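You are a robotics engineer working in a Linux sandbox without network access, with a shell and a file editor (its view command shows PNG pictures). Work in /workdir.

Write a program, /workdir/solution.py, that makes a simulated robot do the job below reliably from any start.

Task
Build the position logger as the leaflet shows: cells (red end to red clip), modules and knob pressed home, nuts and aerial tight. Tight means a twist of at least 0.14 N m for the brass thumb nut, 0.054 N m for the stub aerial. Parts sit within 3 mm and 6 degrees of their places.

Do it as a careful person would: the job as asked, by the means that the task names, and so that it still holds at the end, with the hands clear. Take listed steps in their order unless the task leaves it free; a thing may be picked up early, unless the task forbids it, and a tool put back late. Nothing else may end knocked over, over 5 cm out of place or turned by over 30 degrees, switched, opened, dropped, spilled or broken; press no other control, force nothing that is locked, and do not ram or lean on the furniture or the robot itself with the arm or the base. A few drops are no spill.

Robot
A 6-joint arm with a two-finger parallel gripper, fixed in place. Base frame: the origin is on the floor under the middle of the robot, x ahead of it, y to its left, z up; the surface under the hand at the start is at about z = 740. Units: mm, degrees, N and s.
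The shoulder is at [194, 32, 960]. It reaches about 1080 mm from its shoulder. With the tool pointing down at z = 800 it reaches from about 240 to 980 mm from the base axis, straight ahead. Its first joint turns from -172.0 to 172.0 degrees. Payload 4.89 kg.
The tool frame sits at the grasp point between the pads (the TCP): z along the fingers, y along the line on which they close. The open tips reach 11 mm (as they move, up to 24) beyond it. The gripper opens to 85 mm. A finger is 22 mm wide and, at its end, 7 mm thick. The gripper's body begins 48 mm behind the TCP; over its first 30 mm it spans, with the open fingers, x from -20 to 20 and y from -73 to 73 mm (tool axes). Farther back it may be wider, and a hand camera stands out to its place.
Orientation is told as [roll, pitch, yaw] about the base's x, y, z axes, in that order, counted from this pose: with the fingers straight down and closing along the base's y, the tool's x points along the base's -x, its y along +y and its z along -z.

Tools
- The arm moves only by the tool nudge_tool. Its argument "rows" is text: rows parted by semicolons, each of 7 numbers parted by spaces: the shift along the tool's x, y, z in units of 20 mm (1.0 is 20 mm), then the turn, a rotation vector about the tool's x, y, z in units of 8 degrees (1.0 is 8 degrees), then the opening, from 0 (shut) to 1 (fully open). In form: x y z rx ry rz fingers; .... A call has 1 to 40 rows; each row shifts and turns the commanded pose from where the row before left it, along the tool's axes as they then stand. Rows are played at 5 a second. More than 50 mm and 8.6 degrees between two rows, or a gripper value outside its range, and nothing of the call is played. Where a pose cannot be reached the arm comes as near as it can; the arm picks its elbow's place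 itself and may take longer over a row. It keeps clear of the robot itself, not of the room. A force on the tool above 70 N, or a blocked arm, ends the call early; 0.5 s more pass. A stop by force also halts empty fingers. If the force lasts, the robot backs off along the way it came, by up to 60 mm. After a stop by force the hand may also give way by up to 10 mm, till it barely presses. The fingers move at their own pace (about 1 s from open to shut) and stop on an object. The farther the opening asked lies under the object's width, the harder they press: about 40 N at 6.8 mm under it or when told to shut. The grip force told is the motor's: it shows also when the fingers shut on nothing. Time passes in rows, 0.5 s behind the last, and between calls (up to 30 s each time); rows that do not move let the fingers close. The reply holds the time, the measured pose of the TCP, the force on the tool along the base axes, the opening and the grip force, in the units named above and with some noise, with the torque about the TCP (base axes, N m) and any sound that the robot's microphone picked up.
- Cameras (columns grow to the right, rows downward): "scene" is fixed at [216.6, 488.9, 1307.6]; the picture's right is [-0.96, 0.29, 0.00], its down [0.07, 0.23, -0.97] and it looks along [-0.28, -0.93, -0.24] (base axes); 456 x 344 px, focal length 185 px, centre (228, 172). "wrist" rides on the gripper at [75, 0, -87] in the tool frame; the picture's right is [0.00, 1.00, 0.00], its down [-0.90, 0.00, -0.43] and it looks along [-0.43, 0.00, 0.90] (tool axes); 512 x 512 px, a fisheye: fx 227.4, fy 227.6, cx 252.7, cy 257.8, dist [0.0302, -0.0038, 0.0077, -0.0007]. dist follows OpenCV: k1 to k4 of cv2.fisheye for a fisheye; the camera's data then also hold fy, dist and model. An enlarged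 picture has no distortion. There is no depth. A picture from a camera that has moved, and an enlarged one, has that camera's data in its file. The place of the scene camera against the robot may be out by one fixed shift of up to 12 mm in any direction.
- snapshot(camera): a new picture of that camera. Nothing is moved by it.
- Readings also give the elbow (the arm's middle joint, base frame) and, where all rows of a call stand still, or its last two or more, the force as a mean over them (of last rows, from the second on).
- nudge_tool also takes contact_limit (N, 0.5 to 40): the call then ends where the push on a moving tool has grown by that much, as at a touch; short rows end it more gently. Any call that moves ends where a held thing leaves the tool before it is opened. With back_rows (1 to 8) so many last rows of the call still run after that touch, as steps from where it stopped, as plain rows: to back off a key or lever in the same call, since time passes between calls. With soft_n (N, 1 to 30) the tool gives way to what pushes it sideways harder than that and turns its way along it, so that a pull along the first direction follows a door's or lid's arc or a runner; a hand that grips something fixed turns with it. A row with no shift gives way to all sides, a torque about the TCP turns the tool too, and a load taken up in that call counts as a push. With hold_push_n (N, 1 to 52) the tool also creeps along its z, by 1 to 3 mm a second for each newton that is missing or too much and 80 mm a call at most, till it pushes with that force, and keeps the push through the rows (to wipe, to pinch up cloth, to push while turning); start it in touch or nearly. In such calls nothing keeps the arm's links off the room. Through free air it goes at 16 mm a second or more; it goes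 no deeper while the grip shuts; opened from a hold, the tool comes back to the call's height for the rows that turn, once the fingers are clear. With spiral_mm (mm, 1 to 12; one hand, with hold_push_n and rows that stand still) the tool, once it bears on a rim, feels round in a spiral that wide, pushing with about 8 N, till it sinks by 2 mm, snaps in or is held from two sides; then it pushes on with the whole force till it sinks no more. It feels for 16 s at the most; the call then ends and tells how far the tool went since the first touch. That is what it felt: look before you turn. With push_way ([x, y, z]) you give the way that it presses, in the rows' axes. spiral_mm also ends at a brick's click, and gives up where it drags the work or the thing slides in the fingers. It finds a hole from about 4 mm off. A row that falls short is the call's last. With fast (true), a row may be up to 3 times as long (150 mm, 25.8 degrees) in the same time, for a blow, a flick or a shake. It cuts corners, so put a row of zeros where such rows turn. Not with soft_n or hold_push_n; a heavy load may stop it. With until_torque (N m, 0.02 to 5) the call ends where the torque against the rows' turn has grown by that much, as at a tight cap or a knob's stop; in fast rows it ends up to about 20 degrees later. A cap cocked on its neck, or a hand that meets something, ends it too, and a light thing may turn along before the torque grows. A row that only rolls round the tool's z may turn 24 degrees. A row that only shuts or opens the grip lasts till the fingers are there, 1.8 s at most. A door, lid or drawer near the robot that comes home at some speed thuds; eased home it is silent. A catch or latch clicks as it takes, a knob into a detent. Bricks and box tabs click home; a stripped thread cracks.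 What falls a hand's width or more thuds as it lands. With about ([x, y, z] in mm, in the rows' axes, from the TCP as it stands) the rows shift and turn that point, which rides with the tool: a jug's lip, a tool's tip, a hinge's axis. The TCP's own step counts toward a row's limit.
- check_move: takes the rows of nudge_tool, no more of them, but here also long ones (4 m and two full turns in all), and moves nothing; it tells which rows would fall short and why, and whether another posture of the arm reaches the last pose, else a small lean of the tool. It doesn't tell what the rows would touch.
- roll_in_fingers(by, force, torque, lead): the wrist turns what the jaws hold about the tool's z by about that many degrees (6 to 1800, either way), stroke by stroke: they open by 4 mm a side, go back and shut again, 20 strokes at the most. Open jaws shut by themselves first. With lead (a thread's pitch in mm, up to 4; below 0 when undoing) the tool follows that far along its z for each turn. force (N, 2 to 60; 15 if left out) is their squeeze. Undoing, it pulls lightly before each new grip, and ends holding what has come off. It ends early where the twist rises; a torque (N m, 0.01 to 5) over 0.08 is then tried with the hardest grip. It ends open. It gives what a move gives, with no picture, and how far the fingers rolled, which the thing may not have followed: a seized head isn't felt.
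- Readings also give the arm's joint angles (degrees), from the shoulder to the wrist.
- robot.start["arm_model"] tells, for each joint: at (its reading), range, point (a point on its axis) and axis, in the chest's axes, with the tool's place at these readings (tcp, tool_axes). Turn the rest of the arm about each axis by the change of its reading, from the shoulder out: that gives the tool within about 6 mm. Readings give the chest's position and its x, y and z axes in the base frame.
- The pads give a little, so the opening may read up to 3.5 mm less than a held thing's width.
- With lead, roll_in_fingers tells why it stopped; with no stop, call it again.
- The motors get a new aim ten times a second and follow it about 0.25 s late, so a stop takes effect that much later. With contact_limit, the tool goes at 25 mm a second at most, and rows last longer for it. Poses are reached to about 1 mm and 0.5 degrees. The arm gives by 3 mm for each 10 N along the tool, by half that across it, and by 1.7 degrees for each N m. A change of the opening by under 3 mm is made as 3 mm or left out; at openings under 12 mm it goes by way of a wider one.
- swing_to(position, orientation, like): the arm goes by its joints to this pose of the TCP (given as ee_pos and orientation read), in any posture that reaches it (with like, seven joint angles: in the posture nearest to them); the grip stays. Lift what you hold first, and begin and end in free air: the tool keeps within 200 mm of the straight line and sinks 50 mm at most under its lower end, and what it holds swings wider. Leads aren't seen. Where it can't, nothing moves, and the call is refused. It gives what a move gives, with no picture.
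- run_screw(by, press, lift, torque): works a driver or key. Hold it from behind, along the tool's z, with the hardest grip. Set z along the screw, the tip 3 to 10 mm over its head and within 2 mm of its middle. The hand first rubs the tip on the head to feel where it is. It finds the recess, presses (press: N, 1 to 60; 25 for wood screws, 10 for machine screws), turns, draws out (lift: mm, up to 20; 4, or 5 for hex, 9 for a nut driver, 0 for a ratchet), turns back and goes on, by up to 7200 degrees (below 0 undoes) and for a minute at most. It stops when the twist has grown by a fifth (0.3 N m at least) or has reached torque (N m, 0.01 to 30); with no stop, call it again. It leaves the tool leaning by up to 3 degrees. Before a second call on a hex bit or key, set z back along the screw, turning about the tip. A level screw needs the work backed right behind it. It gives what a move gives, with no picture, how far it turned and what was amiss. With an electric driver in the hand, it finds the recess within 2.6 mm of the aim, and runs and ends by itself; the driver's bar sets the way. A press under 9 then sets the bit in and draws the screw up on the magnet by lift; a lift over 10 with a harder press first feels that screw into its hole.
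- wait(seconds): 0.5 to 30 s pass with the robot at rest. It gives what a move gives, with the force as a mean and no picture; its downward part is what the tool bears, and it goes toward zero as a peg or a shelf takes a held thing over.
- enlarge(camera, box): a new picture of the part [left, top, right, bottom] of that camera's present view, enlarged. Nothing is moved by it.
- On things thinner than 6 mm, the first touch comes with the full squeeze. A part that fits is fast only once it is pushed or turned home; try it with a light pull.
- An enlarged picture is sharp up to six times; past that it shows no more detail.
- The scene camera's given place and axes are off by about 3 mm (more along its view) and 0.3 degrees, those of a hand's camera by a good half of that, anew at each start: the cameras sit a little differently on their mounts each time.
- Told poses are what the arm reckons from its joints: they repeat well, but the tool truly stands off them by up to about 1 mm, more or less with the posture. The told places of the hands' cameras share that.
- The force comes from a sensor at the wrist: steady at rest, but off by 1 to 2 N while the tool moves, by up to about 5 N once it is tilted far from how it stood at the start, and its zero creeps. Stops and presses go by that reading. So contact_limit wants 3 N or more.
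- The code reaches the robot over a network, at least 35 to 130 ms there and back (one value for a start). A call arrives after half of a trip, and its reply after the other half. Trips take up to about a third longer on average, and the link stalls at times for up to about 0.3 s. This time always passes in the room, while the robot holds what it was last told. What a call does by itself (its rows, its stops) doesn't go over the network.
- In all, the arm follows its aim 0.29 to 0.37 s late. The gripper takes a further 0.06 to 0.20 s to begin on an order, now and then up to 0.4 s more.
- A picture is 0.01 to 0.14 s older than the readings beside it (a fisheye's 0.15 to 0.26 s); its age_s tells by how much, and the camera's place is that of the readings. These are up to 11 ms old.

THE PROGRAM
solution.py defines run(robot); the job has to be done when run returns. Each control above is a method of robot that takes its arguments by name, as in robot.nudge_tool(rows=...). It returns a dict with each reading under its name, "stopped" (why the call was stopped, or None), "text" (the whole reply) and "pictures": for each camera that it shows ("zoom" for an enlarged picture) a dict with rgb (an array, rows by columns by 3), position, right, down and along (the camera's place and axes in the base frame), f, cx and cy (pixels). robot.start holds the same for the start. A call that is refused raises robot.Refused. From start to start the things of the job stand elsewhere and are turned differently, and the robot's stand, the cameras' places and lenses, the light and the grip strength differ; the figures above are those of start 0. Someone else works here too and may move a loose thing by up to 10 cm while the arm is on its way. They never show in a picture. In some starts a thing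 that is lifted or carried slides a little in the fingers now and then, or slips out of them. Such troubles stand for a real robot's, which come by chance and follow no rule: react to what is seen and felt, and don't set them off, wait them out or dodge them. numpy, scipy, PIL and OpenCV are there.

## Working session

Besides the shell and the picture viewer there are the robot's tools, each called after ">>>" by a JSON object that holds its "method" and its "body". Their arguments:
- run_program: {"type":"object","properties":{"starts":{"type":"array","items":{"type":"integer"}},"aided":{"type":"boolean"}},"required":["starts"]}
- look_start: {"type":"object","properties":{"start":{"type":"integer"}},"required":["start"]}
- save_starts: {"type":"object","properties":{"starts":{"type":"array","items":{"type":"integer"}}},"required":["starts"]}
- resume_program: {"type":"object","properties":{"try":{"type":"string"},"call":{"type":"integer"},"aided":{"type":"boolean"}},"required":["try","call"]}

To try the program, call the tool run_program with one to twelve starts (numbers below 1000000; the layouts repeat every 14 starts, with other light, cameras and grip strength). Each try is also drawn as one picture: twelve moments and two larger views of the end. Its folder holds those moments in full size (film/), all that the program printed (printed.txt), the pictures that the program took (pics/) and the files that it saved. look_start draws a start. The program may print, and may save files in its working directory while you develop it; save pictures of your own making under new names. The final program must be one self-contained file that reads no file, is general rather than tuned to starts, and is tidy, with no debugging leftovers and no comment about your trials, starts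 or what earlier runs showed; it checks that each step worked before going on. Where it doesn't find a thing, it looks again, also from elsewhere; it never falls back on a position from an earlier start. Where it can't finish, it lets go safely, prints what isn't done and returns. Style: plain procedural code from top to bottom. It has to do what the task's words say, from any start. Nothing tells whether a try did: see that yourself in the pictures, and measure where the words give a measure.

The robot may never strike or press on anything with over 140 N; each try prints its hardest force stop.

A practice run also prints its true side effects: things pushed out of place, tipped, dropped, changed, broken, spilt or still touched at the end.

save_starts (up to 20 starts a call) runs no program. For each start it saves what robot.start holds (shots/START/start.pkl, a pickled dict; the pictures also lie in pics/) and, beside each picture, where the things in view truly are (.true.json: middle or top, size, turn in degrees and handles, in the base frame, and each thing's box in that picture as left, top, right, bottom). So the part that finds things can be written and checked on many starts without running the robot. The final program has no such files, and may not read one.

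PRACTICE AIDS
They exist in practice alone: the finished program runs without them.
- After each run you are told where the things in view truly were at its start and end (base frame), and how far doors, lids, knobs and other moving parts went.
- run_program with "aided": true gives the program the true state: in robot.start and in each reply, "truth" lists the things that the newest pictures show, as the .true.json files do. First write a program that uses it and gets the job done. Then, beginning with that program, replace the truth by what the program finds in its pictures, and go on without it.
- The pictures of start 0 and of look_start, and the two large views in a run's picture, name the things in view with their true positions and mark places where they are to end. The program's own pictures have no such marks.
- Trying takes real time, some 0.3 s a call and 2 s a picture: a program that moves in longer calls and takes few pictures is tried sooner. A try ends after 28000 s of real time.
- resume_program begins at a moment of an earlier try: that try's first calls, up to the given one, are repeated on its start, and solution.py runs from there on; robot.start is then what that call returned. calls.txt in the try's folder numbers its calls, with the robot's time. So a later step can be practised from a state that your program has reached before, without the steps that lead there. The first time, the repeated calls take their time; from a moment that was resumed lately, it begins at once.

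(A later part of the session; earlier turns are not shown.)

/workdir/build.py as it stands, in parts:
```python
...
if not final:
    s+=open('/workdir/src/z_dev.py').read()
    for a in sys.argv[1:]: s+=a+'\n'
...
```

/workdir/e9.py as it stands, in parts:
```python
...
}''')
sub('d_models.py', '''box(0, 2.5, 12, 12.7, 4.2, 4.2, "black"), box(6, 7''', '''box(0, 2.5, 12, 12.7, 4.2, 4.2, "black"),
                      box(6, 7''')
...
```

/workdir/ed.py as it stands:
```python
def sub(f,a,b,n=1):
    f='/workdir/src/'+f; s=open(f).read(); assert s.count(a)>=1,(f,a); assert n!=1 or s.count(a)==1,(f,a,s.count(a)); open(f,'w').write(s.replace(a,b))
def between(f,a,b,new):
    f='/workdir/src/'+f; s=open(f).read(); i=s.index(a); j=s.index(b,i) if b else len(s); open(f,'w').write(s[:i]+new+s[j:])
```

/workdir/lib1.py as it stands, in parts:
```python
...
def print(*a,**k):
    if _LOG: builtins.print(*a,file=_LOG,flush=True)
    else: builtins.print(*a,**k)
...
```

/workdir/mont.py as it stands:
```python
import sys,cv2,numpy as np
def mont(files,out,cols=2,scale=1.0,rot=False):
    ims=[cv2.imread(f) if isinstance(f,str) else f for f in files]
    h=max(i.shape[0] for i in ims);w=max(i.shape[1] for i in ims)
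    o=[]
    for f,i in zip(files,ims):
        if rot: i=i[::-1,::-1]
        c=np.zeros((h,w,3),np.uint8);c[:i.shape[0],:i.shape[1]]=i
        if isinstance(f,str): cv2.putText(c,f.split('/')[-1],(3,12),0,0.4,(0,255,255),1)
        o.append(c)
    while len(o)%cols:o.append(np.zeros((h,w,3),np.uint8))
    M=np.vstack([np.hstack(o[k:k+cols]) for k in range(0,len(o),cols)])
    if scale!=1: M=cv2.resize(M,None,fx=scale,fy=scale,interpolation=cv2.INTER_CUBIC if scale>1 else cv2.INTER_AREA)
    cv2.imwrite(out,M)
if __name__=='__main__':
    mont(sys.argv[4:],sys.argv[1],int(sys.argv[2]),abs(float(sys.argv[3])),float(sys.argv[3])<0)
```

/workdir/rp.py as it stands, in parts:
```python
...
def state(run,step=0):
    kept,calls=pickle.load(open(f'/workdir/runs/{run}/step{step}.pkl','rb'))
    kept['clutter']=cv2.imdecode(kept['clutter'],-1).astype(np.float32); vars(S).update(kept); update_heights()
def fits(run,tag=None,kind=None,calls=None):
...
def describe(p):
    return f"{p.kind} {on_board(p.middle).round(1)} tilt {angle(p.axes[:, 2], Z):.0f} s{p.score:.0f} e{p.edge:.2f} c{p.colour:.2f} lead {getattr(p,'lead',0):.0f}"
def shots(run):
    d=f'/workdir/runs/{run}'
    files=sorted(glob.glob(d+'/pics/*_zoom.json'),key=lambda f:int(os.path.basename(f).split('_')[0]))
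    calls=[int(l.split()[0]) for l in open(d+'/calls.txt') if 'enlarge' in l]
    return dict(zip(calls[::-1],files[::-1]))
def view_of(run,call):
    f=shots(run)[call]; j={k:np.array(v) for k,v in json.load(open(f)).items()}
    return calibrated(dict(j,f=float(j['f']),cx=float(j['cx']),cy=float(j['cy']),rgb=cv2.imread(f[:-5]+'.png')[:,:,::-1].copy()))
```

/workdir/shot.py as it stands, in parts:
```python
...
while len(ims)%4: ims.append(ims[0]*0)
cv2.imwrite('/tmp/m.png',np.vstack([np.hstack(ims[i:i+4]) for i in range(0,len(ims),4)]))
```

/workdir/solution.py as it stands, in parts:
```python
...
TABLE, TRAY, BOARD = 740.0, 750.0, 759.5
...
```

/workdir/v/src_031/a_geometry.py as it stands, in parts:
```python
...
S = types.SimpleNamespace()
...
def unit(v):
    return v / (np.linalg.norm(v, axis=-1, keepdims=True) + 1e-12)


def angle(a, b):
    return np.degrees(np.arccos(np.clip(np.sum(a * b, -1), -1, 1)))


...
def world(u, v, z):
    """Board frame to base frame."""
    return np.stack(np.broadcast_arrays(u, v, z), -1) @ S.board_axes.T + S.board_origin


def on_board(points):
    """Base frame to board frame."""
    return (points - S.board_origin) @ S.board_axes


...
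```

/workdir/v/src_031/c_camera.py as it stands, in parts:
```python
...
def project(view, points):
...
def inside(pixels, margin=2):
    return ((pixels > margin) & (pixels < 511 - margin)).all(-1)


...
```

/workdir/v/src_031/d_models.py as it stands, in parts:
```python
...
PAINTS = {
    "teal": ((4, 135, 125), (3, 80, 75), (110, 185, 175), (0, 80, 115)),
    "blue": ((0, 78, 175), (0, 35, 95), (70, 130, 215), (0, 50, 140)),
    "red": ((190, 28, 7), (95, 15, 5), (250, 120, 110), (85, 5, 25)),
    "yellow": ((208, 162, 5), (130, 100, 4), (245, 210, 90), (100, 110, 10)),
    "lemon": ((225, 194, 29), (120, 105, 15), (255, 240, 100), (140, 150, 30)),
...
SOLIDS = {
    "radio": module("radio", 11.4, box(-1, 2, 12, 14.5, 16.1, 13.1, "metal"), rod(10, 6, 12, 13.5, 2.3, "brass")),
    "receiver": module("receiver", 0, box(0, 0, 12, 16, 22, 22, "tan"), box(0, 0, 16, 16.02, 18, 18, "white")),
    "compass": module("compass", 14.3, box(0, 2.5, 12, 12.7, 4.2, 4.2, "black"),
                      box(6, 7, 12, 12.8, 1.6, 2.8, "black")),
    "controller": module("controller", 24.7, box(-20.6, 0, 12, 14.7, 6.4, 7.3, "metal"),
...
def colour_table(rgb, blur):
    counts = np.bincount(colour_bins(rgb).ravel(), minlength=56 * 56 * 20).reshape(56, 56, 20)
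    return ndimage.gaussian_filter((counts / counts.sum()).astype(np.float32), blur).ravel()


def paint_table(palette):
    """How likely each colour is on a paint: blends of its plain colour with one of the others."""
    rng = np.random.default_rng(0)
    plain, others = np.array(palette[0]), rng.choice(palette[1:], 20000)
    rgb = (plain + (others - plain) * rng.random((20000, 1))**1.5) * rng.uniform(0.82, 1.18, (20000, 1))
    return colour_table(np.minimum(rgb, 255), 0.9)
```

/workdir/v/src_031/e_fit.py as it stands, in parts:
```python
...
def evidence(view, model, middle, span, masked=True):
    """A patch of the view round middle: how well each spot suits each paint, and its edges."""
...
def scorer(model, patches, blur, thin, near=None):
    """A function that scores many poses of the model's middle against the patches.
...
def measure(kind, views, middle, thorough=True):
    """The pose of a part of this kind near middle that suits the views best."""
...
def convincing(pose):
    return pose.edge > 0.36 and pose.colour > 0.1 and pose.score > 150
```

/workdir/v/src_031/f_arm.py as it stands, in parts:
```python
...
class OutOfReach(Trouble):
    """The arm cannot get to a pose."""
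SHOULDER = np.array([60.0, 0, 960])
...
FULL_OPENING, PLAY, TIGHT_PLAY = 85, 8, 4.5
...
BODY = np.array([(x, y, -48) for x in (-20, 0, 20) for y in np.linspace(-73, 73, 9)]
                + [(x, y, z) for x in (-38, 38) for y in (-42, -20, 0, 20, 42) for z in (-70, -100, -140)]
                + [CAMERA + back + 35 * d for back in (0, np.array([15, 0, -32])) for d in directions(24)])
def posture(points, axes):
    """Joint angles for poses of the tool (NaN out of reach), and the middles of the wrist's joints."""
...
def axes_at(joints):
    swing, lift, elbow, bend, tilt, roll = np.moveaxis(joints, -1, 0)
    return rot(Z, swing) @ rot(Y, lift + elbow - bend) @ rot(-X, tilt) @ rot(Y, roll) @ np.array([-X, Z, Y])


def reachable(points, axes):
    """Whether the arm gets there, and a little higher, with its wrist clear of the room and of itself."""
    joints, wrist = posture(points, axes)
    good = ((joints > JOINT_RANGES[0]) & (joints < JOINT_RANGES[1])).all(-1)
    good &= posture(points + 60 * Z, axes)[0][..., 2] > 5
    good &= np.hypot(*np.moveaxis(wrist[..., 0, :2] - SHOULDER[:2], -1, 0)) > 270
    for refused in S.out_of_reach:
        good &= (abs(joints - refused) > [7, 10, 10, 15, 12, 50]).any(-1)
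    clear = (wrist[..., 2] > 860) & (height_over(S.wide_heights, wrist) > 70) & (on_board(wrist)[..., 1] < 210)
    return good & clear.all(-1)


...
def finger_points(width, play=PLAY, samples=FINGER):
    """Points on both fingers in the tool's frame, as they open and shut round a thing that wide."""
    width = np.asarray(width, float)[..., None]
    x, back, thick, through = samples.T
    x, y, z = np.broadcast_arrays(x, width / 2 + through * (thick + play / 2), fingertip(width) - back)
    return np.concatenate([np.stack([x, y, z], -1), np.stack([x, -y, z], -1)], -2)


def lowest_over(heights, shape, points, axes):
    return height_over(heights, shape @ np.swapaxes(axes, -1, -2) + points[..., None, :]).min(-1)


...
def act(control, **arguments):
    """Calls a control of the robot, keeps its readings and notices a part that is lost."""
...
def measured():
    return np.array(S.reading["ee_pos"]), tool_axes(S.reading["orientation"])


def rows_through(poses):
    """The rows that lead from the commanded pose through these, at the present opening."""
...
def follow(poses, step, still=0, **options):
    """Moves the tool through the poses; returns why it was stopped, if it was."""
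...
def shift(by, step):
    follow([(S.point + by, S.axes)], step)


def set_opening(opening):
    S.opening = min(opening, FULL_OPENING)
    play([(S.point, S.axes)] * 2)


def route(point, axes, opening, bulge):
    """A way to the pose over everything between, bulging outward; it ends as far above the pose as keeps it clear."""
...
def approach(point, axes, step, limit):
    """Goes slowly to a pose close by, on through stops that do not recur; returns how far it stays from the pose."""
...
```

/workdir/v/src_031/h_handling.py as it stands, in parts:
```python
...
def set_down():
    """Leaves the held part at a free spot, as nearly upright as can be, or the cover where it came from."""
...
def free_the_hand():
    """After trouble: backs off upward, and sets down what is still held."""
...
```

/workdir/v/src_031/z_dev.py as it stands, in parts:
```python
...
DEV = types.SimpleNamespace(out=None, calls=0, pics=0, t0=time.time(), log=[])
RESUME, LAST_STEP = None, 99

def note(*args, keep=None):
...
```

```bash
cd /workdir && cat > t42.py <<'EOF'
from rp import *
run='031_start100'; state(run,1)
sh=shots(run); target=world(180,-172,770)
ims=[]
for call in sorted(sh):
    if call<230: continue
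    v=view_of(run,call); px=project(v,target[None])[0]
    if (target-v['eye'])@v['axes'][2]>0 and inside(px,-10):
        im=v['rgb'][:,:,::-1].copy(); cv2.circle(im,tuple(px.astype(int)),8,(255,0,255),2); im=cv2.resize(im,(256,256)); cv2.putText(im,str(call),(4,16),0,0.6,(0,255,255),2); ims.append(im)
print(len(ims))
while len(ims)%5: ims.append(ims[0]*0)
cv2.imwrite('/tmp/m.png',np.vstack([np.hstack(ims[i:i+5]) for i in range(0,len(ims),5)]))
EOF
python t42.py
```

```text
9
```

View /tmp/m.png

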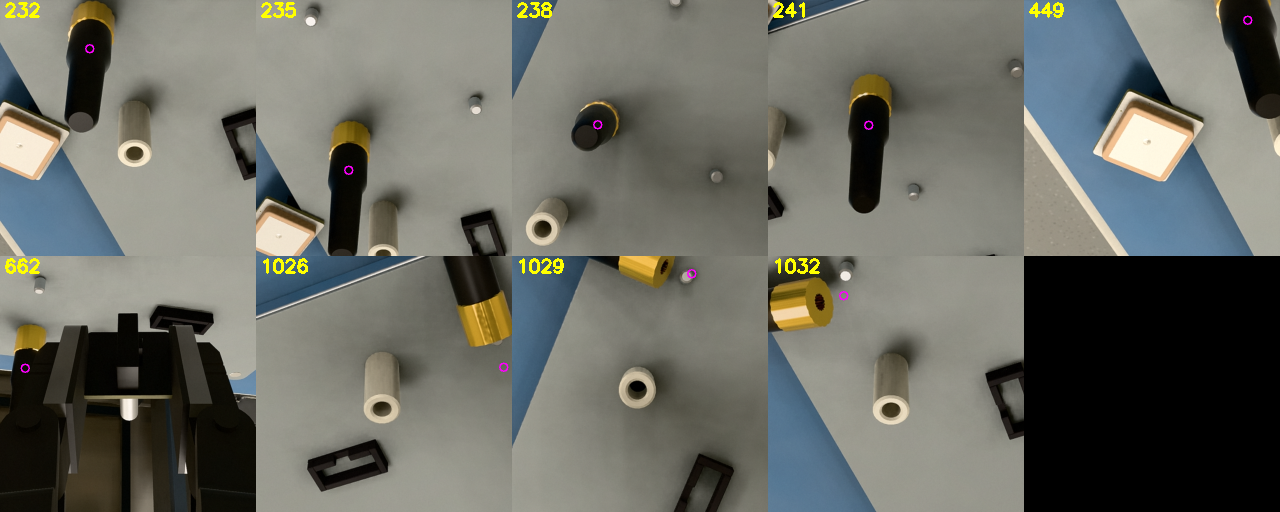

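```bash
cd /workdir && cat > t43.py <<'EOF'
from rp import *
run='031_start100'; state(run,1)
rodpts=world(180,-172.3,np.arange(750,808,3.))
for f in fits(run,'in hand'):
    if not 380<f.call<1030: continue
    p,R=f.tool
    for dz in (8,):
        l=(rodpts-(p-dz*Z))@R
        print(f.call,f.pose.kind,'at',on_board(p).round(),'lean',angle(R[:,2],-Z).round(),'aerial top in tool frame',l[-1].round(),'mid',l[10].round())
EOF
python t43.py
```

```text
393 radio at [ 215. -105.  817.] lean 15.0 aerial top in tool frame [ 49. -55.  16.] mid [ 42. -55.  42.]
417 radio at [ 61.   2. 833.] lean 0.0 aerial top in tool frame [-118. -174.   17.] mid [-118. -174.   44.]
461 receiver at [ 217. -104.  842.] lean 15.0 aerial top in tool frame [ 44. -57.  40.] mid [ 37. -57.  66.]
489 receiver at [ 23.   0. 814.] lean 0.0 aerial top in tool frame [157. 173.  -1.] mid [157. 173.  26.]
538 compass at [-14.   2. 815.] lean 0.0 aerial top in tool frame [-194. -173.    0.] mid [-194. -173.   27.]
586 controller at [ 227. -123.  811.] lean 53.0 aerial top in tool frame [  2. -68.  -3.] mid [-19. -68.  13.]
613 controller at [-58.   1. 816.] lean 0.0 aerial top in tool frame [-238. -174.    0.] mid [-238. -174.   27.]
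662 encoder at [207. -89. 810.] lean 30.0 aerial top in tool frame [-65. -48.  33.] mid [-52. -48.  56.]
688 encoder at [ 232. -118.  790.] lean 60.0 aerial top in tool frame [ 31. -73.   4.] mid [  7. -73.  17.]
712 encoder at [ 44. -47. 836.] lean 0.0 aerial top in tool frame [-136. -124.   20.] mid [-136. -125.   47.]
760 screen at [ 198. -106.  812.] lean 38.0 aerial top in tool frame [ 13. -66. -13.] mid [ 29. -66.   8.]
784 screen at [ -9. -47. 838.] lean 0.0 aerial top in tool frame [-188. -126.   23.] mid [-188. -126.   50.]
799 screen at [ -9. -48. 805.] lean 0.0 aerial top in tool frame [-189. -125.   -9.] mid [-189. -125.   18.]
844 charger at [203. -93. 813.] lean 46.0 aerial top in tool frame [-41. -60.  40.] mid [-22. -60.  58.]
869 charger at [-58. -45. 836.] lean 0.0 aerial top in tool frame [-239. -126.   22.] mid [-239. -126.   49.]
```

```bash
cd /workdir && python - <<'EOF'
from ed import *
sub('d_models.py','''    """How likely each colour is on a paint: blends of its plain colour with one of the others."""''',
'''    """How likely each colour is on a paint: its plain colour blended with one of the others, at any usual contrast."""''')
sub('d_models.py','''    return colour_table(np.minimum(rgb, 255), 0.9)''',
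'''    rgb += rng.normal(0, 10, (20000, 1)) * (1 - rgb / 150)
    return colour_table(np.clip(rgb, 0, 255), 0.9)''')
EOF
cat > t44.py <<'EOF'
from rp import *
def table(palette,sig):
    rng = np.random.default_rng(0)
    plain, others = np.array(palette[0]), rng.choice(palette[1:], 20000)
    rgb = (plain + (others - plain) * rng.random((20000, 1))**1.5) * rng.uniform(0.82, 1.18, (20000, 1))
    rgb += rng.normal(0, sig+1e-9, (20000, 1)) * (1 - rgb / 150)
    return colour_table(np.clip(rgb, 0, 255), 0.9)
P={s:{k:table(v,s) for k,v in PAINTS.items()} for s in (0,10,14)}
res=[]
for run in sys.argv[1:]:
    n={}
    for f in fits(run,'identify'):
        p=f.pose
        if p.edge<0.38 or p.score<140 or n.get(p.kind,0)>=3: continue
        n[p.kind]=n.get(p.kind,0)+1
        m=S.models[p.kind]; row=[]
        for s in P:
            S.paints=P[s]
            pa=[evidence(v,m,p.middle,m.radius+14) for v in f.views]
            c,e,a,l=scorer(m,pa,0.3,1,(p.axes,p.middle))(p.axes[None],p.middle[None],True)[:,0]
            row.append(c/a)
        res.append((run,p.kind,*row))
for k in SOLIDS:
    r=np.array([x[2:] for x in res if x[1]==k])
    if len(r): print(f'{k:11}',len(r),'min',r.min(0),'p10',np.percentile(r,10,axis=0),'median',np.median(r,0))
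EOF
time python t44.py 031_start110 031_start107 031_start100 031_start101 025_start102 025_start111 015_start0 015_start2 015_start5 018_start9 018_start17
```

```text
radio       30 min [0.76 0.82 0.85] p10 [1.37 1.44 1.47] median [1.55 1.6  1.63]
receiver    26 min [1.6  1.61 1.61] p10 [1.74 1.75 1.76] median [1.96 1.98 2.  ]
compass     28 min [-0.86  1.94  1.99] p10 [0.02 1.97 2.  ] median [1.67 2.   2.03]
controller  29 min [1.55 1.6  1.62] p10 [1.79 1.82 1.83] median [1.97 1.98 1.98]
encoder     31 min [0.79 0.9  0.94] p10 [0.9  1.01 1.01] median [1.24 1.26 1.28]
screen      26 min [0.41 0.54 0.58] p10 [0.54 0.74 0.82] median [1.71 1.76 1.75]
charger     27 min [0.39 0.79 0.93] p10 [0.46 0.91 1.05] median [1.75 1.8  1.84]
cell        33 min [0.07 1.25 1.31] p10 [0.89 1.35 1.44] median [1.21 1.66 1.69]
pillar      33 min [0.73 0.73 0.73] p10 [0.92 0.94 0.95] median [1.29 1.29 1.3 ]
nut         33 min [1.25 1.72 1.8 ] p10 [1.55 1.84 1.9 ] median [1.91 2.24 2.25]
knob        20 min [0.75 0.76 0.74] p10 [1.2  1.21 1.18] median [1.51 1.53 1.54]
aerial      19 min [1.3  1.55 1.62] p10 [1.35 1.59 1.65] median [1.57 1.74 1.77]
handle      21 min [1.26 1.29 1.42] p10 [1.55 1.61 1.65] median [2.23 2.25 2.25]
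real	1m53.788s
user	1m52.071s
sys	0m2.260s
```

```bash
cd /workdir && python - <<'EOF'
from ed import *
sub('d_models.py','rng.normal(0, 10, (20000, 1))','rng.normal(0, 13, (20000, 1))')
EOF
cat > t45.py <<'EOF'
from rp import *
kinds=[k for k in SOLIDS if k!='cover']
for run in sys.argv[1:]:
    for i,f in enumerate(fits(run,'identify')):
        if i>=27: break
        p=f.pose
        # aim point ~ logged pose middle for true ones; centre ray otherwise
        v=f.views[1]; ray=unit(np.array([(256-v['cx'])/v['f'],(256-v['cy'])/v['f'],1])@v['axes'])
        mid=v['eye']+ray*((p.middle[2]+3*(p.kind=='handle')-v['eye'][2])/ray[2])
        if np.linalg.norm(mid-p.middle)>14: mid=p.middle+[2,-2,1]
        ps=sorted([measure(k,f.views,mid,False) for k in kinds],key=lambda q:-q.score)
        b=ps[0]; was=p.edge>0.36 and p.score>150
        same=b.kind==p.kind and np.linalg.norm(b.middle-p.middle)<1.5
        print(run,f.call,'OK ' if was and same and convincing(b) or not was and not convincing(b) else 'DIFF','was',describe(p),'| now',describe(b),'| 2nd',ps[1].kind,round(ps[1].score),flush=True)
EOF
(OMP_NUM_THREADS=1 timeout 560 python t45.py 031_start110 031_start101 025_start102 > /tmp/a.txt 2>&1 &); OMP_NUM_THREADS=1 timeout 560 python t45.py 031_start107 015_start0 031_start113 > /tmp/b.txt 2>&1; sleep 5; cat /tmp/a.txt /tmp/b.txt | grep -c OK; cat /tmp/a.txt /tmp/b.txt | grep -v ' OK ' | cut -c1-220; cat /tmp/a.txt /tmp/b.txt | awk '{s=$0; sub(/.*\| now /,"",s); n=split(s,a," "); k=a[1]; match(s,/ s-?[0-9]+/); sc=substr(s,RSTART+2,RLENGTH-2); if (sc+0>150 && a[n]+0>0.6*sc) print $1,$2,s}'
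```

```text
155
031_start110 259 DIFF was compass [239.5 -42.9 756.5] tilt 76 s-87 e0.31 c-0.30 lead -87 | now screen [235.6 -53.7 756.8] tilt 1 s1980 e0.68 c1.50 lead 1980 | 2nd knob 327
031_start110 277 DIFF was compass [335.3  22.7 753. ] tilt 129 s-354 e0.27 c-1.92 lead -354 | now radio [333.3  22.7 747. ] tilt 1 s1277 e0.75 c1.72 lead 1277 | 2nd pillar 52
031_start110 286 DIFF was compass [318.6 -85.2 751.3] tilt 108 s-281 e0.15 c-1.44 lead -281 | now controller [ 322.4 -101.6  751.9] tilt 29 s1367 e0.55 c1.51 lead 1367 | 2nd pillar -49
031_start110 295 DIFF was compass [317.3  14.9 752.8] tilt 97 s-265 e0.18 c-1.14 lead -265 | now radio [333.5  22.9 747.3] tilt 1 s1103 e0.67 c1.58 lead 1103 | 2nd pillar 21
025_start102 267 DIFF was compass [313.7  -4.9 749.2] tilt 63 s-5 e0.28 c-0.08 lead -5 | now controller [328.5   2.1 747.5] tilt 0 s1667 e0.55 c1.91 lead 1667 | 2nd compass -5
031_start107 259 DIFF was radio [270.5 -59.5 760.1] tilt 157 s-131 e0.28 c-0.57 lead -131 | now screen [274.6 -55.7 757.3] tilt 1 s1953 e0.69 c1.64 lead 1953 | 2nd knob 337
015_start0 170 DIFF was controller [262.6 -40.7 756.8] tilt 66 s-175 e0.19 c0.14 lead -175 | now screen [253.6 -50.5 756.8] tilt 1 s1718 e0.68 c1.24 lead 1718 | 2nd knob 290
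```

```bash
cd /workdir && grep -n 'rng.normal(0, 1' src/d_models.py && sed -n 14,28p src/f_arm.py && sed -n '/^def route/,/^def approach/p' src/f_arm.py && sed -n '/^def free_the_hand/,$p' src/h_handling.py && sed -n '/^def withdraw/,$p' src/i_job.py
```

```text
150:    rgb += rng.normal(0, 13, (20000, 1)) * (1 - rgb / 150)
JOINT_RANGES = np.array([[-165, -90, 10, -60, 20, -168], [165, 108, 156, 268, 160, 168]])
DOWN = np.diag([-1.0, 1, -1])
CAMERA, CAMERA_LEAN = np.array([75.1, 0, -87.33]), 25.5
FULL_OPENING, PLAY, TIGHT_PLAY = 85, 8, 4.5
# Points on a finger: along the tool's x, back from the tip, its thickness there, and how far through that.
FINGER = np.array([(x, 0, 7, through) for x in np.linspace(-11, 11, 7) for through in (0.1, 0.55, 1)]
                  + [(x, back, thick, through)
                     for back, thick in ((4, 7), (9, 7), (15, 10), (22, 13), (30, 15), (39, 23), (48, 31))
                     for x in (-11, 0, 11) for through in (0.1, 0.55, 1)])
BODY = np.array([(x, y, -48) for x in (-20, 0, 20) for y in np.linspace(-73, 73, 9)]
                + [(x, y, z) for x in (-38, 38) for y in (-42, -20, 0, 20, 42) for z in (-70, -100, -140)]
                + [CAMERA + back + 35 * d for back in (0, np.array([15, 0, -32])) for d in directions(24)])


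def posture(points, axes):
def route(point, axes, opening, bulge):
    """A way to the pose over everything between, bulging outward; it ends as far above the pose as keeps it clear."""
    start, end = posture(S.point, S.axes)[0], posture(point, axes)[0]
    length, turn = np.linalg.norm(point - S.point) + 2 * bulge, np.nan_to_num(abs(end - start)).max()
    count = int(max(length / travel_step(), turn / 8)) + 2
    share = np.linspace(0, 1, count)[:, None]
    points = S.point + (point - S.point) * share
    points += bulge * np.sin(np.pi * share) * unit((points - SHOULDER) * [1, 1, 0])
    if np.isnan(start + end).any():
        turns = S.axes @ Rotation.from_rotvec(Rotation.from_matrix(S.axes.T @ axes).as_rotvec() * share).as_matrix()
    else:
        turns = axes_at(start + (end - start) * share)
    gap = S.reading["finger_gap"]
    shape = np.r_[finger_points(np.linspace(gap, gap if S.held else opening, 3)).reshape(-1, 3), BODY]
    if S.held:
        shape = np.r_[shape, S.models[S.held.kind].edges[::5] @ S.held.axes.T + S.held.origin]
    floor = TRAY + 20 if np.linalg.norm((point - S.point)[:2]) + bulge > 50 else TABLE
    lift = np.maximum(10 - lowest_over(np.maximum(S.wide_heights, floor), shape, points, turns), 0)
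    lift[1:-1] = ndimage.maximum_filter1d(lift, 5)[1:-1]
    lift[[0, -1]] = np.maximum(lift[[0, -1]], np.minimum(lift[[1, -2]], 60)) if count > 2 else lift.max()
    return list(zip(points + lift[:, None] * Z, turns))


def travel_step():
    return 30 if S.held else 44


def travel(point, axes, opening=None):
    """Goes to the pose, or above it, by the first route that the robot finds within its reach."""
    opening = S.opening if opening is None else opening
    for bulge in (0, 90, 180):
        poses = route(point, axes, opening, bulge)
        verdict = act("check_move", rows=rows_through(poses[::-(len(poses) // 40 + 1)][::-1]))["text"]
        if "fall short" not in verdict:
            break
        note("!! check", bulge, len(poses), verdict[:150], posture(point, axes)[0].round())  #D
    else:
        S.out_of_reach.append(posture(point, axes)[0])
        raise OutOfReach("the arm finds no way there")
    if opening != S.opening:
        follow(poses[:1], 20)
    S.opening = opening
    follow(poses, travel_step() + 1, still=3)
    S.point, S.axes = measured()


def approach(point, axes, step, limit):
def free_the_hand():
    """After trouble: backs off upward, and sets down what is still held."""
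    S.point, S.axes = measured()
    if S.held:
        shift(6 * Z, 2)
        set_down()
    else:
        set_opening(max(S.opening, S.reading["finger_gap"] + PLAY * (S.opening == 0)))
        shift(12 * Z, 4)
        S.point, S.axes = measured()
def withdraw():
    """Leaves the hand empty and well above the work."""
    with suppress(Trouble):
        free_the_hand()
    with suppress(Trouble):
        shift(max(920 - S.point[2], 0) * Z, 20)
    with suppress(Trouble):  #D
        look(world(0, 0, BOARD), 300, S.board[3] + 90, 15, 150)  #D


def prepare(robot):
    S.robot, S.reading, S.lens = robot, robot.start, robot.start["pictures"]["wrist"]
    S.point, S.axes = measured()
    S.opening, S.held, S.snapped = FULL_OPENING, None, False
    S.last_moved, S.board_looks, S.survey_due = None, None, True
    S.failed_grasps, S.out_of_reach = [], []
    S.mount, S.camera_shift = np.zeros(6), S.lens["position"] - S.point - S.axes @ CAMERA
    S.camera_axes = np.array([S.lens["right"], S.lens["down"], S.lens["along"]]) @ S.axes
    S.paints = {name: paint_table(palette) for name, palette in PAINTS.items()}
    S.models = {kind: build_model(solids) for kind, solids in SOLIDS.items()}
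    S.kinds, S.loose, S.fitted = [kind for kind, _ in STEPS], [], []
    S.kit = kit_heights()
    S.board_area = grown((S.kit >= BOARD) & rectangle(0, 0, 240, 170), 5)
    S.clutter = np.clip(TABLE + 1.1 * (GRID_V - LEAFLET_FOOT), 812, 1020).astype(np.float32)
    update_heights()


def run(robot):
    robot = logged(robot)  #D
    prepare(robot)
    done = 0
    done = resume()  #D
    if done or persist(locate_board):  #D
    #F if persist(locate_board):
        while done < len(STEPS) and checkpoint(done) and persist(fit, *STEPS[done]):  #D
        #F while done < len(STEPS) and persist(fit, *STEPS[done]):
            done += 1
    withdraw()
    note("END", done)  #D
    if done < len(STEPS):
        print("Not done:", ", ".join(kind for kind, _ in STEPS[done:]))
    else:
        print("The position logger is built.")
```

```bash
cd /workdir && cat > e10.py <<'EOF'
from ed import *
sub('f_arm.py','for z in (-70, -100, -140)]','for z in (-70, -93, -116, -140)]')
sub('f_arm.py','BODY = np.array([(x, y, -48) for x in (-20, 0, 20) for y in np.linspace(-73, 73, 9)]\n',
 'BODY = np.array([(x, y, -48) for x in (-20, 0, 20) for y in np.linspace(-73, 73, 9)]\n'
 '                + [(x, y, -68) for x in (-20, 0, 20) for y in (-73, -55, 55, 73)]\n')
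sub('f_arm.py','posture(points + 60 * Z, axes)','posture(points + 72 * Z, axes)')
between('f_arm.py','def route(','def approach(','''def route(point, axes, opening, bulge):
    """A way to the pose over everything between, bulging outward; it ends as far above the pose as keeps it clear.

    The hand's clearance is checked four times in each row."""
    start, end = posture(S.point, S.axes)[0], posture(point, axes)[0]
    length, turn = np.linalg.norm(point - S.point) + 2 * bulge, np.nan_to_num(abs(end - start)).max()
    rows = int(max(length / travel_step(), turn / 8)) + 1
    share = np.linspace(0, 1, 4 * rows + 1)[:, None]
    points = S.point + (point - S.point) * share
    points += bulge * np.sin(np.pi * share) * unit((points - SHOULDER) * [1, 1, 0])
    if np.isnan(start + end).any():
        turns = S.axes @ Rotation.from_rotvec(Rotation.from_matrix(S.axes.T @ axes).as_rotvec() * share).as_matrix()
    else:
        turns = axes_at(start + (end - start) * share)
    gap = S.reading["finger_gap"]
    shape = np.r_[finger_points(np.linspace(gap, gap if S.held else opening, 3)).reshape(-1, 3), BODY]
    if S.held:
        shape = np.r_[shape, S.models[S.held.kind].edges[::5] @ S.held.axes.T + S.held.origin]
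    floor = TRAY + 20 if np.linalg.norm((point - S.point)[:2]) + bulge > 50 else TABLE
    needed = np.maximum(10 - lowest_over(np.maximum(S.wide_heights, floor), shape, points, turns), 0)
    least, lift = (ndimage.maximum_filter1d(needed, size)[::4] for size in (9, 17))
    lift[[0, -1]] = np.maximum(least[[0, -1]], np.minimum(lift[[1, -2]], 60))
    return list(zip(points[::4] + lift[:, None] * Z, turns[::4]))


def travel_step():
    return 30 if S.held else 44


def share_in_reach(poses):
    """How much of the way through these poses the robot finds within its reach, from 0 to 1."""
    poses = poses[::-(len(poses) // 40 + 1)][::-1]
    short = re.search(r"fall short\\D*(\\d+)", act("check_move", rows=rows_through(poses))["text"])
    short and note("!! check", len(poses), short.string[:150], posture(*poses[-1])[0].round())  #D
    return (int(short[1]) - 1) / len(poses) if short else 1


def travel(point, axes, opening=None):
    """Goes to the pose, or above it, by the first route within the robot's reach that leaves room to rise again.

    An empty hand that is hemmed in by the robot's own body goes back the way it came."""
    opening = S.opening if opening is None else opening
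    overhead, shares = point + np.clip(850 - point[2], 0, 55) * Z, []
    for bulge in (0, 90, 180):
        poses = route(point, axes, opening, bulge)
        overhead = poses[-1][0] if NO_OVERHEAD else overhead  #D
        shares.append(share_in_reach(poses + [(overhead, axes)]))
        if shares[-1] == 1:
            break
    else:
        hemmed_in = max(shares) < 0.25
        S.out_of_reach.append((posture(S.point, S.axes) if hemmed_in else posture(point, axes))[0])
        if hemmed_in and not S.held:
            note("way back", len(S.way_back))  #D
            way, S.way_back = S.way_back, []
            follow(way, 20)
        raise OutOfReach("the arm finds no way there")
    if opening != S.opening:
        follow(poses[:1], 20)
    S.opening, S.way_back = opening, poses[::-1]
    follow(poses, travel_step() + 1, still=3)
    S.point, S.axes = measured()


''')
between('h_handling.py','def free_the_hand(','','''def free_the_hand():
    """After trouble: backs off upward, and sets down what is still held."""
    S.point, S.axes = measured()
    if not S.held:
        set_opening(max(S.opening, S.reading["finger_gap"] + PLAY * (S.opening == 0)))
    with suppress(OutOfReach):
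        shift((6 if S.held else 12) * Z, 3)
    S.point, S.axes = measured()
    if S.held:
        set_down()


''')
sub('i_job.py','''    S.failed_grasps, S.out_of_reach = [], []
    S.mount''','''    S.failed_grasps, S.out_of_reach, S.way_back = [], [], []
    S.mount''')
sub('z_dev.py','RESUME, LAST_STEP = None, 99','RESUME, LAST_STEP, NO_OVERHEAD = None, 99, False')
EOF
python e10.py && python build.py final && python undefined.py && awk 'length>120' solution.py; python build.py 'RESUME=("031_start100",16)' 'NO_OVERHEAD=True' 'LAST_STEP=16' && python undefined.py; grep -n 'STEP 16' runs/031_start100/out.txt; sed -n 1208,1214p runs/031_start100/calls.txt; tail -5 src/h_handling.py; head -4 src/i_job.py
```

```text
1714 lines
undefined []
unused ['run']
S never set set() S never read set()
1752 lines
undefined []
unused ['run']
logged unused locals {'self', 'start', 'Refused'}
S never set set() S never read set()
232:1212 1973s STEP 16 nut real 2716 
1208 1970.2 s nudge_tool
1209 1970.2 s enlarge
1210 1970.3 s check_move
1211 1973.0 s nudge_tool
1212 1973.1 s enlarge
1213 1973.4 s check_move
1214 1975.3 s nudge_tool
    S.point, S.axes = measured()
    if S.held:
        set_down()




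# ---------------------------------------------------------------- fitting the parts
COVER_LEVEL = BOARD + 24
```

```bash
cd /workdir && ls && ls runs | tail -12 && cat build.py && grep -n "" runs/031_start100/calls.txt | sed -n '1205,1216p' | cut -c1-220
```

```text
ba.py
ba2.py
ba3.py
build.py
cache.py
dev.py
e1.py
e10.py
e2.py
e3.py
e4.py
e5.py
e6.py
e7.py
e8.py
e9.py
ed.py
exp_data.py
flips.py
k.py
lg.sh
lib0.py
lib1.py
m.py
mont.py
pics
rp.py
runs
shot.py
shots
solution.py
src
st.py
st2.py
start0
t1.py
t10.py
t11.py
t12.py
t13.py
t14.py
t15.py
t16.py
t17.py
t18.py
t19.py
t2.py
t20.py
t21.py
t22.py
t23.py
t3.py
t30.py
t31.py
t32.py
t33.py
t34.py
t4.py
t40.py
t41.py
t42.py
t43.py
t44.py
t45.py
t5.py
t6.py
t7.py
t8.py
t9.py
undefined.py
v
vis.py
030_start5016
030_start5019
030_start5057
030_start7
031_start100
031_start101
031_start105
031_start107
031_start109
031_start110
031_start112
031_start113
import sys,glob,re
final='final' in sys.argv
out=[]
for f in sorted(glob.glob('/workdir/src/[a-y]_*.py')):
    for l in open(f).read().split('\n')[:-1]:
        if final:
            if l.rstrip().endswith('#D'): continue
            l=l.replace('#F ','')
        out.append(l)
s='\n'.join(out)+'\n'
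s=re.sub(r'\n{4,}','\n\n\n',s)
s=re.sub(r'([^\n])\n(# -{20,} finding the board\n|# -{20,} pictures\n)',r'\1\n\n\n\2',s)
if not final:
    s+=open('/workdir/src/z_dev.py').read()
    for a in sys.argv[1:]: s+=a+'\n'
open('/workdir/solution.py','w').write(s)
compile(s,'s','exec'); print(len(out),'lines')
1205:1205 1967.3 s nudge_tool
1206:1206 1967.3 s enlarge
1207:1207 1967.4 s check_move
1208:1208 1970.2 s nudge_tool
1209:1209 1970.2 s enlarge
1210:1210 1970.3 s check_move
1211:1211 1973.0 s nudge_tool
1212:1212 1973.1 s enlarge
1213:1213 1973.4 s check_move
1214:1214 1975.3 s nudge_tool
1215:1215 1975.4 s enlarge
1216:1216 1975.8 s check_move
```

```bash
cd /workdir && cat src/f_arm.py
```

```text
# ---------------------------------------------------------------- the arm
class Trouble(Exception):
    """A step did not go as meant."""


class OutOfReach(Trouble):
    """The arm cannot get to a pose."""


SHOULDER = np.array([60.0, 0, 960])
UPPER_ARM, FOREARM, SIDE_STEP, WRIST, TOOL = 425, 392, 134, 100, 242
JOINT_RANGES = np.array([[-165, -90, 10, -60, 20, -168], [165, 108, 156, 268, 160, 168]])
DOWN = np.diag([-1.0, 1, -1])
CAMERA, CAMERA_LEAN = np.array([75.1, 0, -87.33]), 25.5
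FULL_OPENING, PLAY, TIGHT_PLAY = 85, 8, 4.5
# Points on a finger: along the tool's x, back from the tip, its thickness there, and how far through that.
FINGER = np.array([(x, 0, 7, through) for x in np.linspace(-11, 11, 7) for through in (0.1, 0.55, 1)]
                  + [(x, back, thick, through)
                     for back, thick in ((4, 7), (9, 7), (15, 10), (22, 13), (30, 15), (39, 23), (48, 31))
                     for x in (-11, 0, 11) for through in (0.1, 0.55, 1)])
BODY = np.array([(x, y, -48) for x in (-20, 0, 20) for y in np.linspace(-73, 73, 9)]
                + [(x, y, -68) for x in (-20, 0, 20) for y in (-73, -55, 55, 73)]
                + [(x, y, z) for x in (-38, 38) for y in (-42, -20, 0, 20, 42) for z in (-70, -93, -116, -140)]
                + [CAMERA + back + 35 * d for back in (0, np.array([15, 0, -32])) for d in directions(24)])


def posture(points, axes):
    """Joint angles for poses of the tool (NaN out of reach), and the middles of the wrist's joints."""
    along = axes[..., 2]
    outer = points - TOOL * along - SHOULDER
    with np.errstate(invalid="ignore"):
        swing = np.arctan2(outer[..., 1], outer[..., 0]) - np.arcsin(SIDE_STEP / np.hypot(outer[..., 0], outer[..., 1]))
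        ahead = np.stack([np.cos(swing), np.sin(swing), 0 * swing], -1)
        side = np.cross(Z, ahead)
        link = unit(np.cross(side, along))
        inner = outer + WRIST * link
        far, high = (inner * ahead).sum(-1), inner[..., 2]
        elbow = np.arccos((far**2 + high**2 - UPPER_ARM**2 - FOREARM**2) / (2 * UPPER_ARM * FOREARM))
        lift = np.arctan2(far, high) - np.arctan2(FOREARM * np.sin(elbow), UPPER_ARM + FOREARM * np.cos(elbow))
        bend = lift + elbow - np.arctan2(link[..., 2], -(link * ahead).sum(-1))
        roll = np.arctan2((np.cross(link, axes[..., 0]) * along).sum(-1), (link * axes[..., 0]).sum(-1))
        joints = np.stack([swing, lift, elbow, bend, np.arccos((along * side).sum(-1)), roll], -1)
    return np.degrees(joints), np.nan_to_num(np.stack([outer, inner, inner - SIDE_STEP * side], -2)) + SHOULDER


def axes_at(joints):
    swing, lift, elbow, bend, tilt, roll = np.moveaxis(joints, -1, 0)
    return rot(Z, swing) @ rot(Y, lift + elbow - bend) @ rot(-X, tilt) @ rot(Y, roll) @ np.array([-X, Z, Y])


def reachable(points, axes):
    """Whether the arm gets there, and a little higher, with its wrist clear of the room and of itself."""
    joints, wrist = posture(points, axes)
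    good = ((joints > JOINT_RANGES[0]) & (joints < JOINT_RANGES[1])).all(-1)
    good &= posture(points + 72 * Z, axes)[0][..., 2] > 5
    good &= np.hypot(*np.moveaxis(wrist[..., 0, :2] - SHOULDER[:2], -1, 0)) > 270
    for refused in S.out_of_reach:
        good &= (abs(joints - refused) > [7, 10, 10, 15, 12, 50]).any(-1)
    clear = (wrist[..., 2] > 860) & (height_over(S.wide_heights, wrist) > 70) & (on_board(wrist)[..., 1] < 210)
    return good & clear.all(-1)


def effort(points, axes):
    """How far the joints have to turn to get there."""
    return np.nan_to_num(abs(posture(points, axes)[0] - posture(S.point, S.axes)[0]).max(-1), nan=360)


def fingertip(gap):
    """How far the tips stand beyond the TCP."""
    return np.sqrt(57.15**2 - (gap / 2 - 4.9)**2) - 32.85


def finger_points(width, play=PLAY, samples=FINGER):
    """Points on both fingers in the tool's frame, as they open and shut round a thing that wide."""
    width = np.asarray(width, float)[..., None]
    x, back, thick, through = samples.T
    x, y, z = np.broadcast_arrays(x, width / 2 + through * (thick + play / 2), fingertip(width) - back)
    return np.concatenate([np.stack([x, y, z], -1), np.stack([x, -y, z], -1)], -2)


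def lowest_over(heights, shape, points, axes):
    return height_over(heights, shape @ np.swapaxes(axes, -1, -2) + points[..., None, :]).min(-1)


def clearance(points, axes, width):
    return np.minimum(lowest_over(S.near_heights, finger_points(width), points, axes),
                      lowest_over(S.wide_heights, BODY, points, axes) - 2)


def tight_clearance(points, axes, width):
    return np.minimum(lowest_over(S.heights, finger_points(width, TIGHT_PLAY), points, axes),
                      lowest_over(S.wide_heights, BODY, points, axes))


def act(control, **arguments):
    """Calls a control of the robot, keeps its readings and notices a part that is lost."""
    try:
        reply = getattr(S.robot, control)(**arguments)
    except S.robot.Refused as refusal:
        S.point, S.axes = measured()
        raise Trouble(f"the robot refused: {refusal}")
    if "ee_pos" in reply:
        S.reading = reply
        S.snapped |= "snap" in reply["text"]
        if reply["stopped"]:
            S.point, S.axes = measured()
        if S.held and reply["finger_gap"] < S.held.width - 6:
            S.held, S.survey_due = None, True
            raise Trouble("the part left the fingers")
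    return reply


def measured():
    return np.array(S.reading["ee_pos"]), tool_axes(S.reading["orientation"])


def rows_through(poses):
    """The rows that lead from the commanded pose through these, at the present opening."""
    rows = []
    for (start, before), (end, after) in zip([(S.point, S.axes)] + poses, poses):
        turn = Rotation.from_matrix(before.T @ after).as_rotvec(degrees=True)
        row = *(end - start) @ before / 20, *turn / 8, S.opening / FULL_OPENING
        rows.append(" ".join(f"{value:.5f}" for value in row))
    return "; ".join(rows)


def play(poses, **options):
    """Plays one row for each pose; returns why they were stopped, if they were."""
    rows = rows_through(poses)
    S.point, S.axes = poses[-1]
    reply = act("nudge_tool", rows=rows, **options)
    short = re.search(r"out of reach.*?row (\d+)", reply["text"])
    if short and not reply["stopped"]:
        note("!! short", short.string[short.start():].split("\n")[0], reply["joint angles"])  #D
        S.point, S.axes = poses[int(short[1]) - 1]
        S.out_of_reach.append(posture(S.point, S.axes)[0])
        act("nudge_tool", rows=rows_through(in_steps([measured()], 45) + [measured()]))
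        S.point, S.axes = measured()
        raise OutOfReach("the arm fell short")
    if reply["stopped"] and not options:
        S.out_of_reach.append(posture(*poses[-1])[0])
        raise Trouble(reply["stopped"])
    return reply["stopped"]


def in_steps(poses, step):
    """Poses at most step mm and one row's turn apart that lead through these."""
    steps = []
    for (start, before), (end, after) in zip([(S.point, S.axes)] + poses, poses):
        turn = Rotation.from_matrix(before.T @ after).as_rotvec()
        count = int(np.ceil(max(np.linalg.norm(end - start) / step, np.degrees(np.linalg.norm(turn)) / 8.3) - 0.001))
        steps += [(start + (end - start) * share, before @ Rotation.from_rotvec(turn * share).as_matrix())
                  for share in np.arange(1, count + 1) / count]
    return steps


def follow(poses, step, still=0, **options):
    """Moves the tool through the poses; returns why it was stopped, if it was."""
    steps = in_steps(poses, step) + poses[-1:] * still
    for first in range(0, len(steps), 40):
        stopped = play(steps[first:first + 40], **options)
        if stopped:
            return stopped


def shift(by, step):
    follow([(S.point + by, S.axes)], step)


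def set_opening(opening):
    S.opening = min(opening, FULL_OPENING)
    play([(S.point, S.axes)] * 2)


def route(point, axes, opening, bulge):
    """A way to the pose over everything between, bulging outward; it ends as far above the pose as keeps it clear.

    The hand's clearance is checked four times in each row."""
    start, end = posture(S.point, S.axes)[0], posture(point, axes)[0]
    length, turn = np.linalg.norm(point - S.point) + 2 * bulge, np.nan_to_num(abs(end - start)).max()
    rows = int(max(length / travel_step(), turn / 8)) + 1
    share = np.linspace(0, 1, 4 * rows + 1)[:, None]
    points = S.point + (point - S.point) * share
    points += bulge * np.sin(np.pi * share) * unit((points - SHOULDER) * [1, 1, 0])
    if np.isnan(start + end).any():
        turns = S.axes @ Rotation.from_rotvec(Rotation.from_matrix(S.axes.T @ axes).as_rotvec() * share).as_matrix()
    else:
        turns = axes_at(start + (end - start) * share)
    gap = S.reading["finger_gap"]
    shape = np.r_[finger_points(np.linspace(gap, gap if S.held else opening, 3)).reshape(-1, 3), BODY]
    if S.held:
        shape = np.r_[shape, S.models[S.held.kind].edges[::5] @ S.held.axes.T + S.held.origin]
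    floor = TRAY + 20 if np.linalg.norm((point - S.point)[:2]) + bulge > 50 else TABLE
    needed = np.maximum(10 - lowest_over(np.maximum(S.wide_heights, floor), shape, points, turns), 0)
    least, lift = (ndimage.maximum_filter1d(needed, size)[::4] for size in (9, 17))
    lift[[0, -1]] = np.maximum(least[[0, -1]], np.minimum(lift[[1, -2]], 60))
    return list(zip(points[::4] + lift[:, None] * Z, turns[::4]))


def travel_step():
    return 30 if S.held else 44


def share_in_reach(poses):
    """How much of the way through these poses the robot finds within its reach, from 0 to 1."""
    poses = poses[::-(len(poses) // 40 + 1)][::-1]
    short = re.search(r"fall short\D*(\d+)", act("check_move", rows=rows_through(poses))["text"])
    short and note("!! check", len(poses), short.string[:150], posture(*poses[-1])[0].round())  #D
    return (int(short[1]) - 1) / len(poses) if short else 1


def travel(point, axes, opening=None):
    """Goes to the pose, or above it, by the first route within the robot's reach that leaves room to rise again.

    An empty hand that is hemmed in by the robot's own body goes back the way it came."""
    opening = S.opening if opening is None else opening
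    overhead, shares = point + np.clip(850 - point[2], 0, 55) * Z, []
    for bulge in (0, 90, 180):
        poses = route(point, axes, opening, bulge)
        overhead = poses[-1][0] if NO_OVERHEAD else overhead  #D
        shares.append(share_in_reach(poses + [(overhead, axes)]))
        if shares[-1] == 1:
            break
    else:
        hemmed_in = max(shares) < 0.25
        S.out_of_reach.append((posture(S.point, S.axes) if hemmed_in else posture(point, axes))[0])
        if hemmed_in and not S.held:
            note("way back", len(S.way_back))  #D
            way, S.way_back = S.way_back, []
            follow(way, 20)
        raise OutOfReach("the arm finds no way there")
    if opening != S.opening:
        follow(poses[:1], 20)
    S.opening, S.way_back = opening, poses[::-1]
    follow(poses, travel_step() + 1, still=3)
    S.point, S.axes = measured()


def approach(point, axes, step, limit):
    """Goes slowly to a pose close by, on through stops that do not recur; returns how far it stays from the pose."""
    for again in (False, True, True, True):
        before = measured()[0]
        if not follow([(point, axes)], step, contact_limit=limit) or np.linalg.norm(S.point - point) < 2.2:
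            break
        if again and np.linalg.norm(S.point - before) < 1:
            break
    return np.linalg.norm(S.point - point)


def trim(point, axes, step=8):
    """Goes to a pose close by, and makes up for what the arm falls short of it."""
    follow([(point, axes)], step, still=2)
    for _ in range(3):
        at, turned = measured()
        if np.linalg.norm(at - point) < 0.4 and abs(turned - axes).max() < 0.006:
            break
        S.point, S.axes = point + 0.85 * (at - point), turned
        follow([(point, axes)], step, still=2)


def touch_down(point, axes):
    """Sinks to just under the pose, or till it bears; returns how far above the pose that is."""
    approach(point - 1.5 * Z, axes, 1.5, 4)
    return measured()[0][2] - point[2]


def push(force, rows=8, **options):
    """Presses along the tool with that force."""
    play([(S.point, S.axes)] * rows, hold_push_n=force, **options)
    S.point, S.axes = measured()


def zoom(pixel, half):
    left, top = np.round(np.clip(pixel - half, 0, 511 - 2 * half)).astype(int).tolist()
    return act("enlarge", camera="wrist", box=[left, top, left + 2 * half, top + 2 * half])["pictures"]["zoom"]


def look(target, distance, side, lean, field, raised=0):
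    """An enlarged picture of target, field mm to each side, from as near the asked side and lean as the arm gets."""
    more_lean, swing, back = np.mgrid[-35:50:5, -90:91:15, 0:180:12].reshape(3, -1)
    axes = rot(Z, side + swing) @ rot(Y, CAMERA_LEAN - lean - more_lean) @ DOWN
    points = target - axes @ CAMERA - axes @ rot(Y, -CAMERA_LEAN) @ Z * (distance + back)[:, None]
    clear = (points[:, 2] > 842) & (clearance(points, axes, FULL_OPENING) > 16)
    for _ in range(8):
        good = clear & reachable(points, axes)
        if not good.any():
            break
        best = np.where(good, np.maximum(more_lean, -1.5 * more_lean) + 0.4 * abs(swing) + 0.12 * back, np.inf).argmin()
        with suppress(OutOfReach):
            travel(points[best], axes[best], FULL_OPENING)
            half = int(S.lens["f"] * np.arctan(field / (distance + back[best]))) + 1
            return zoom(np.array([S.lens["cx"], S.lens["cy"] - raised]), half)
    raise OutOfReach("the arm finds no view of the place")


def close_views(middle, field=40, distance=210):
    outward = heading(middle - SHOULDER)
    sides = [(outward - 45, 35), (outward, 5), (outward + 45, 35)]
    if np.sin(np.radians(heading(-S.axes[:, 0]) - outward)) > 0:
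        sides.reverse()
    return [calibrated(look(middle, distance, side, lean, field)) for side, lean in sides]
```

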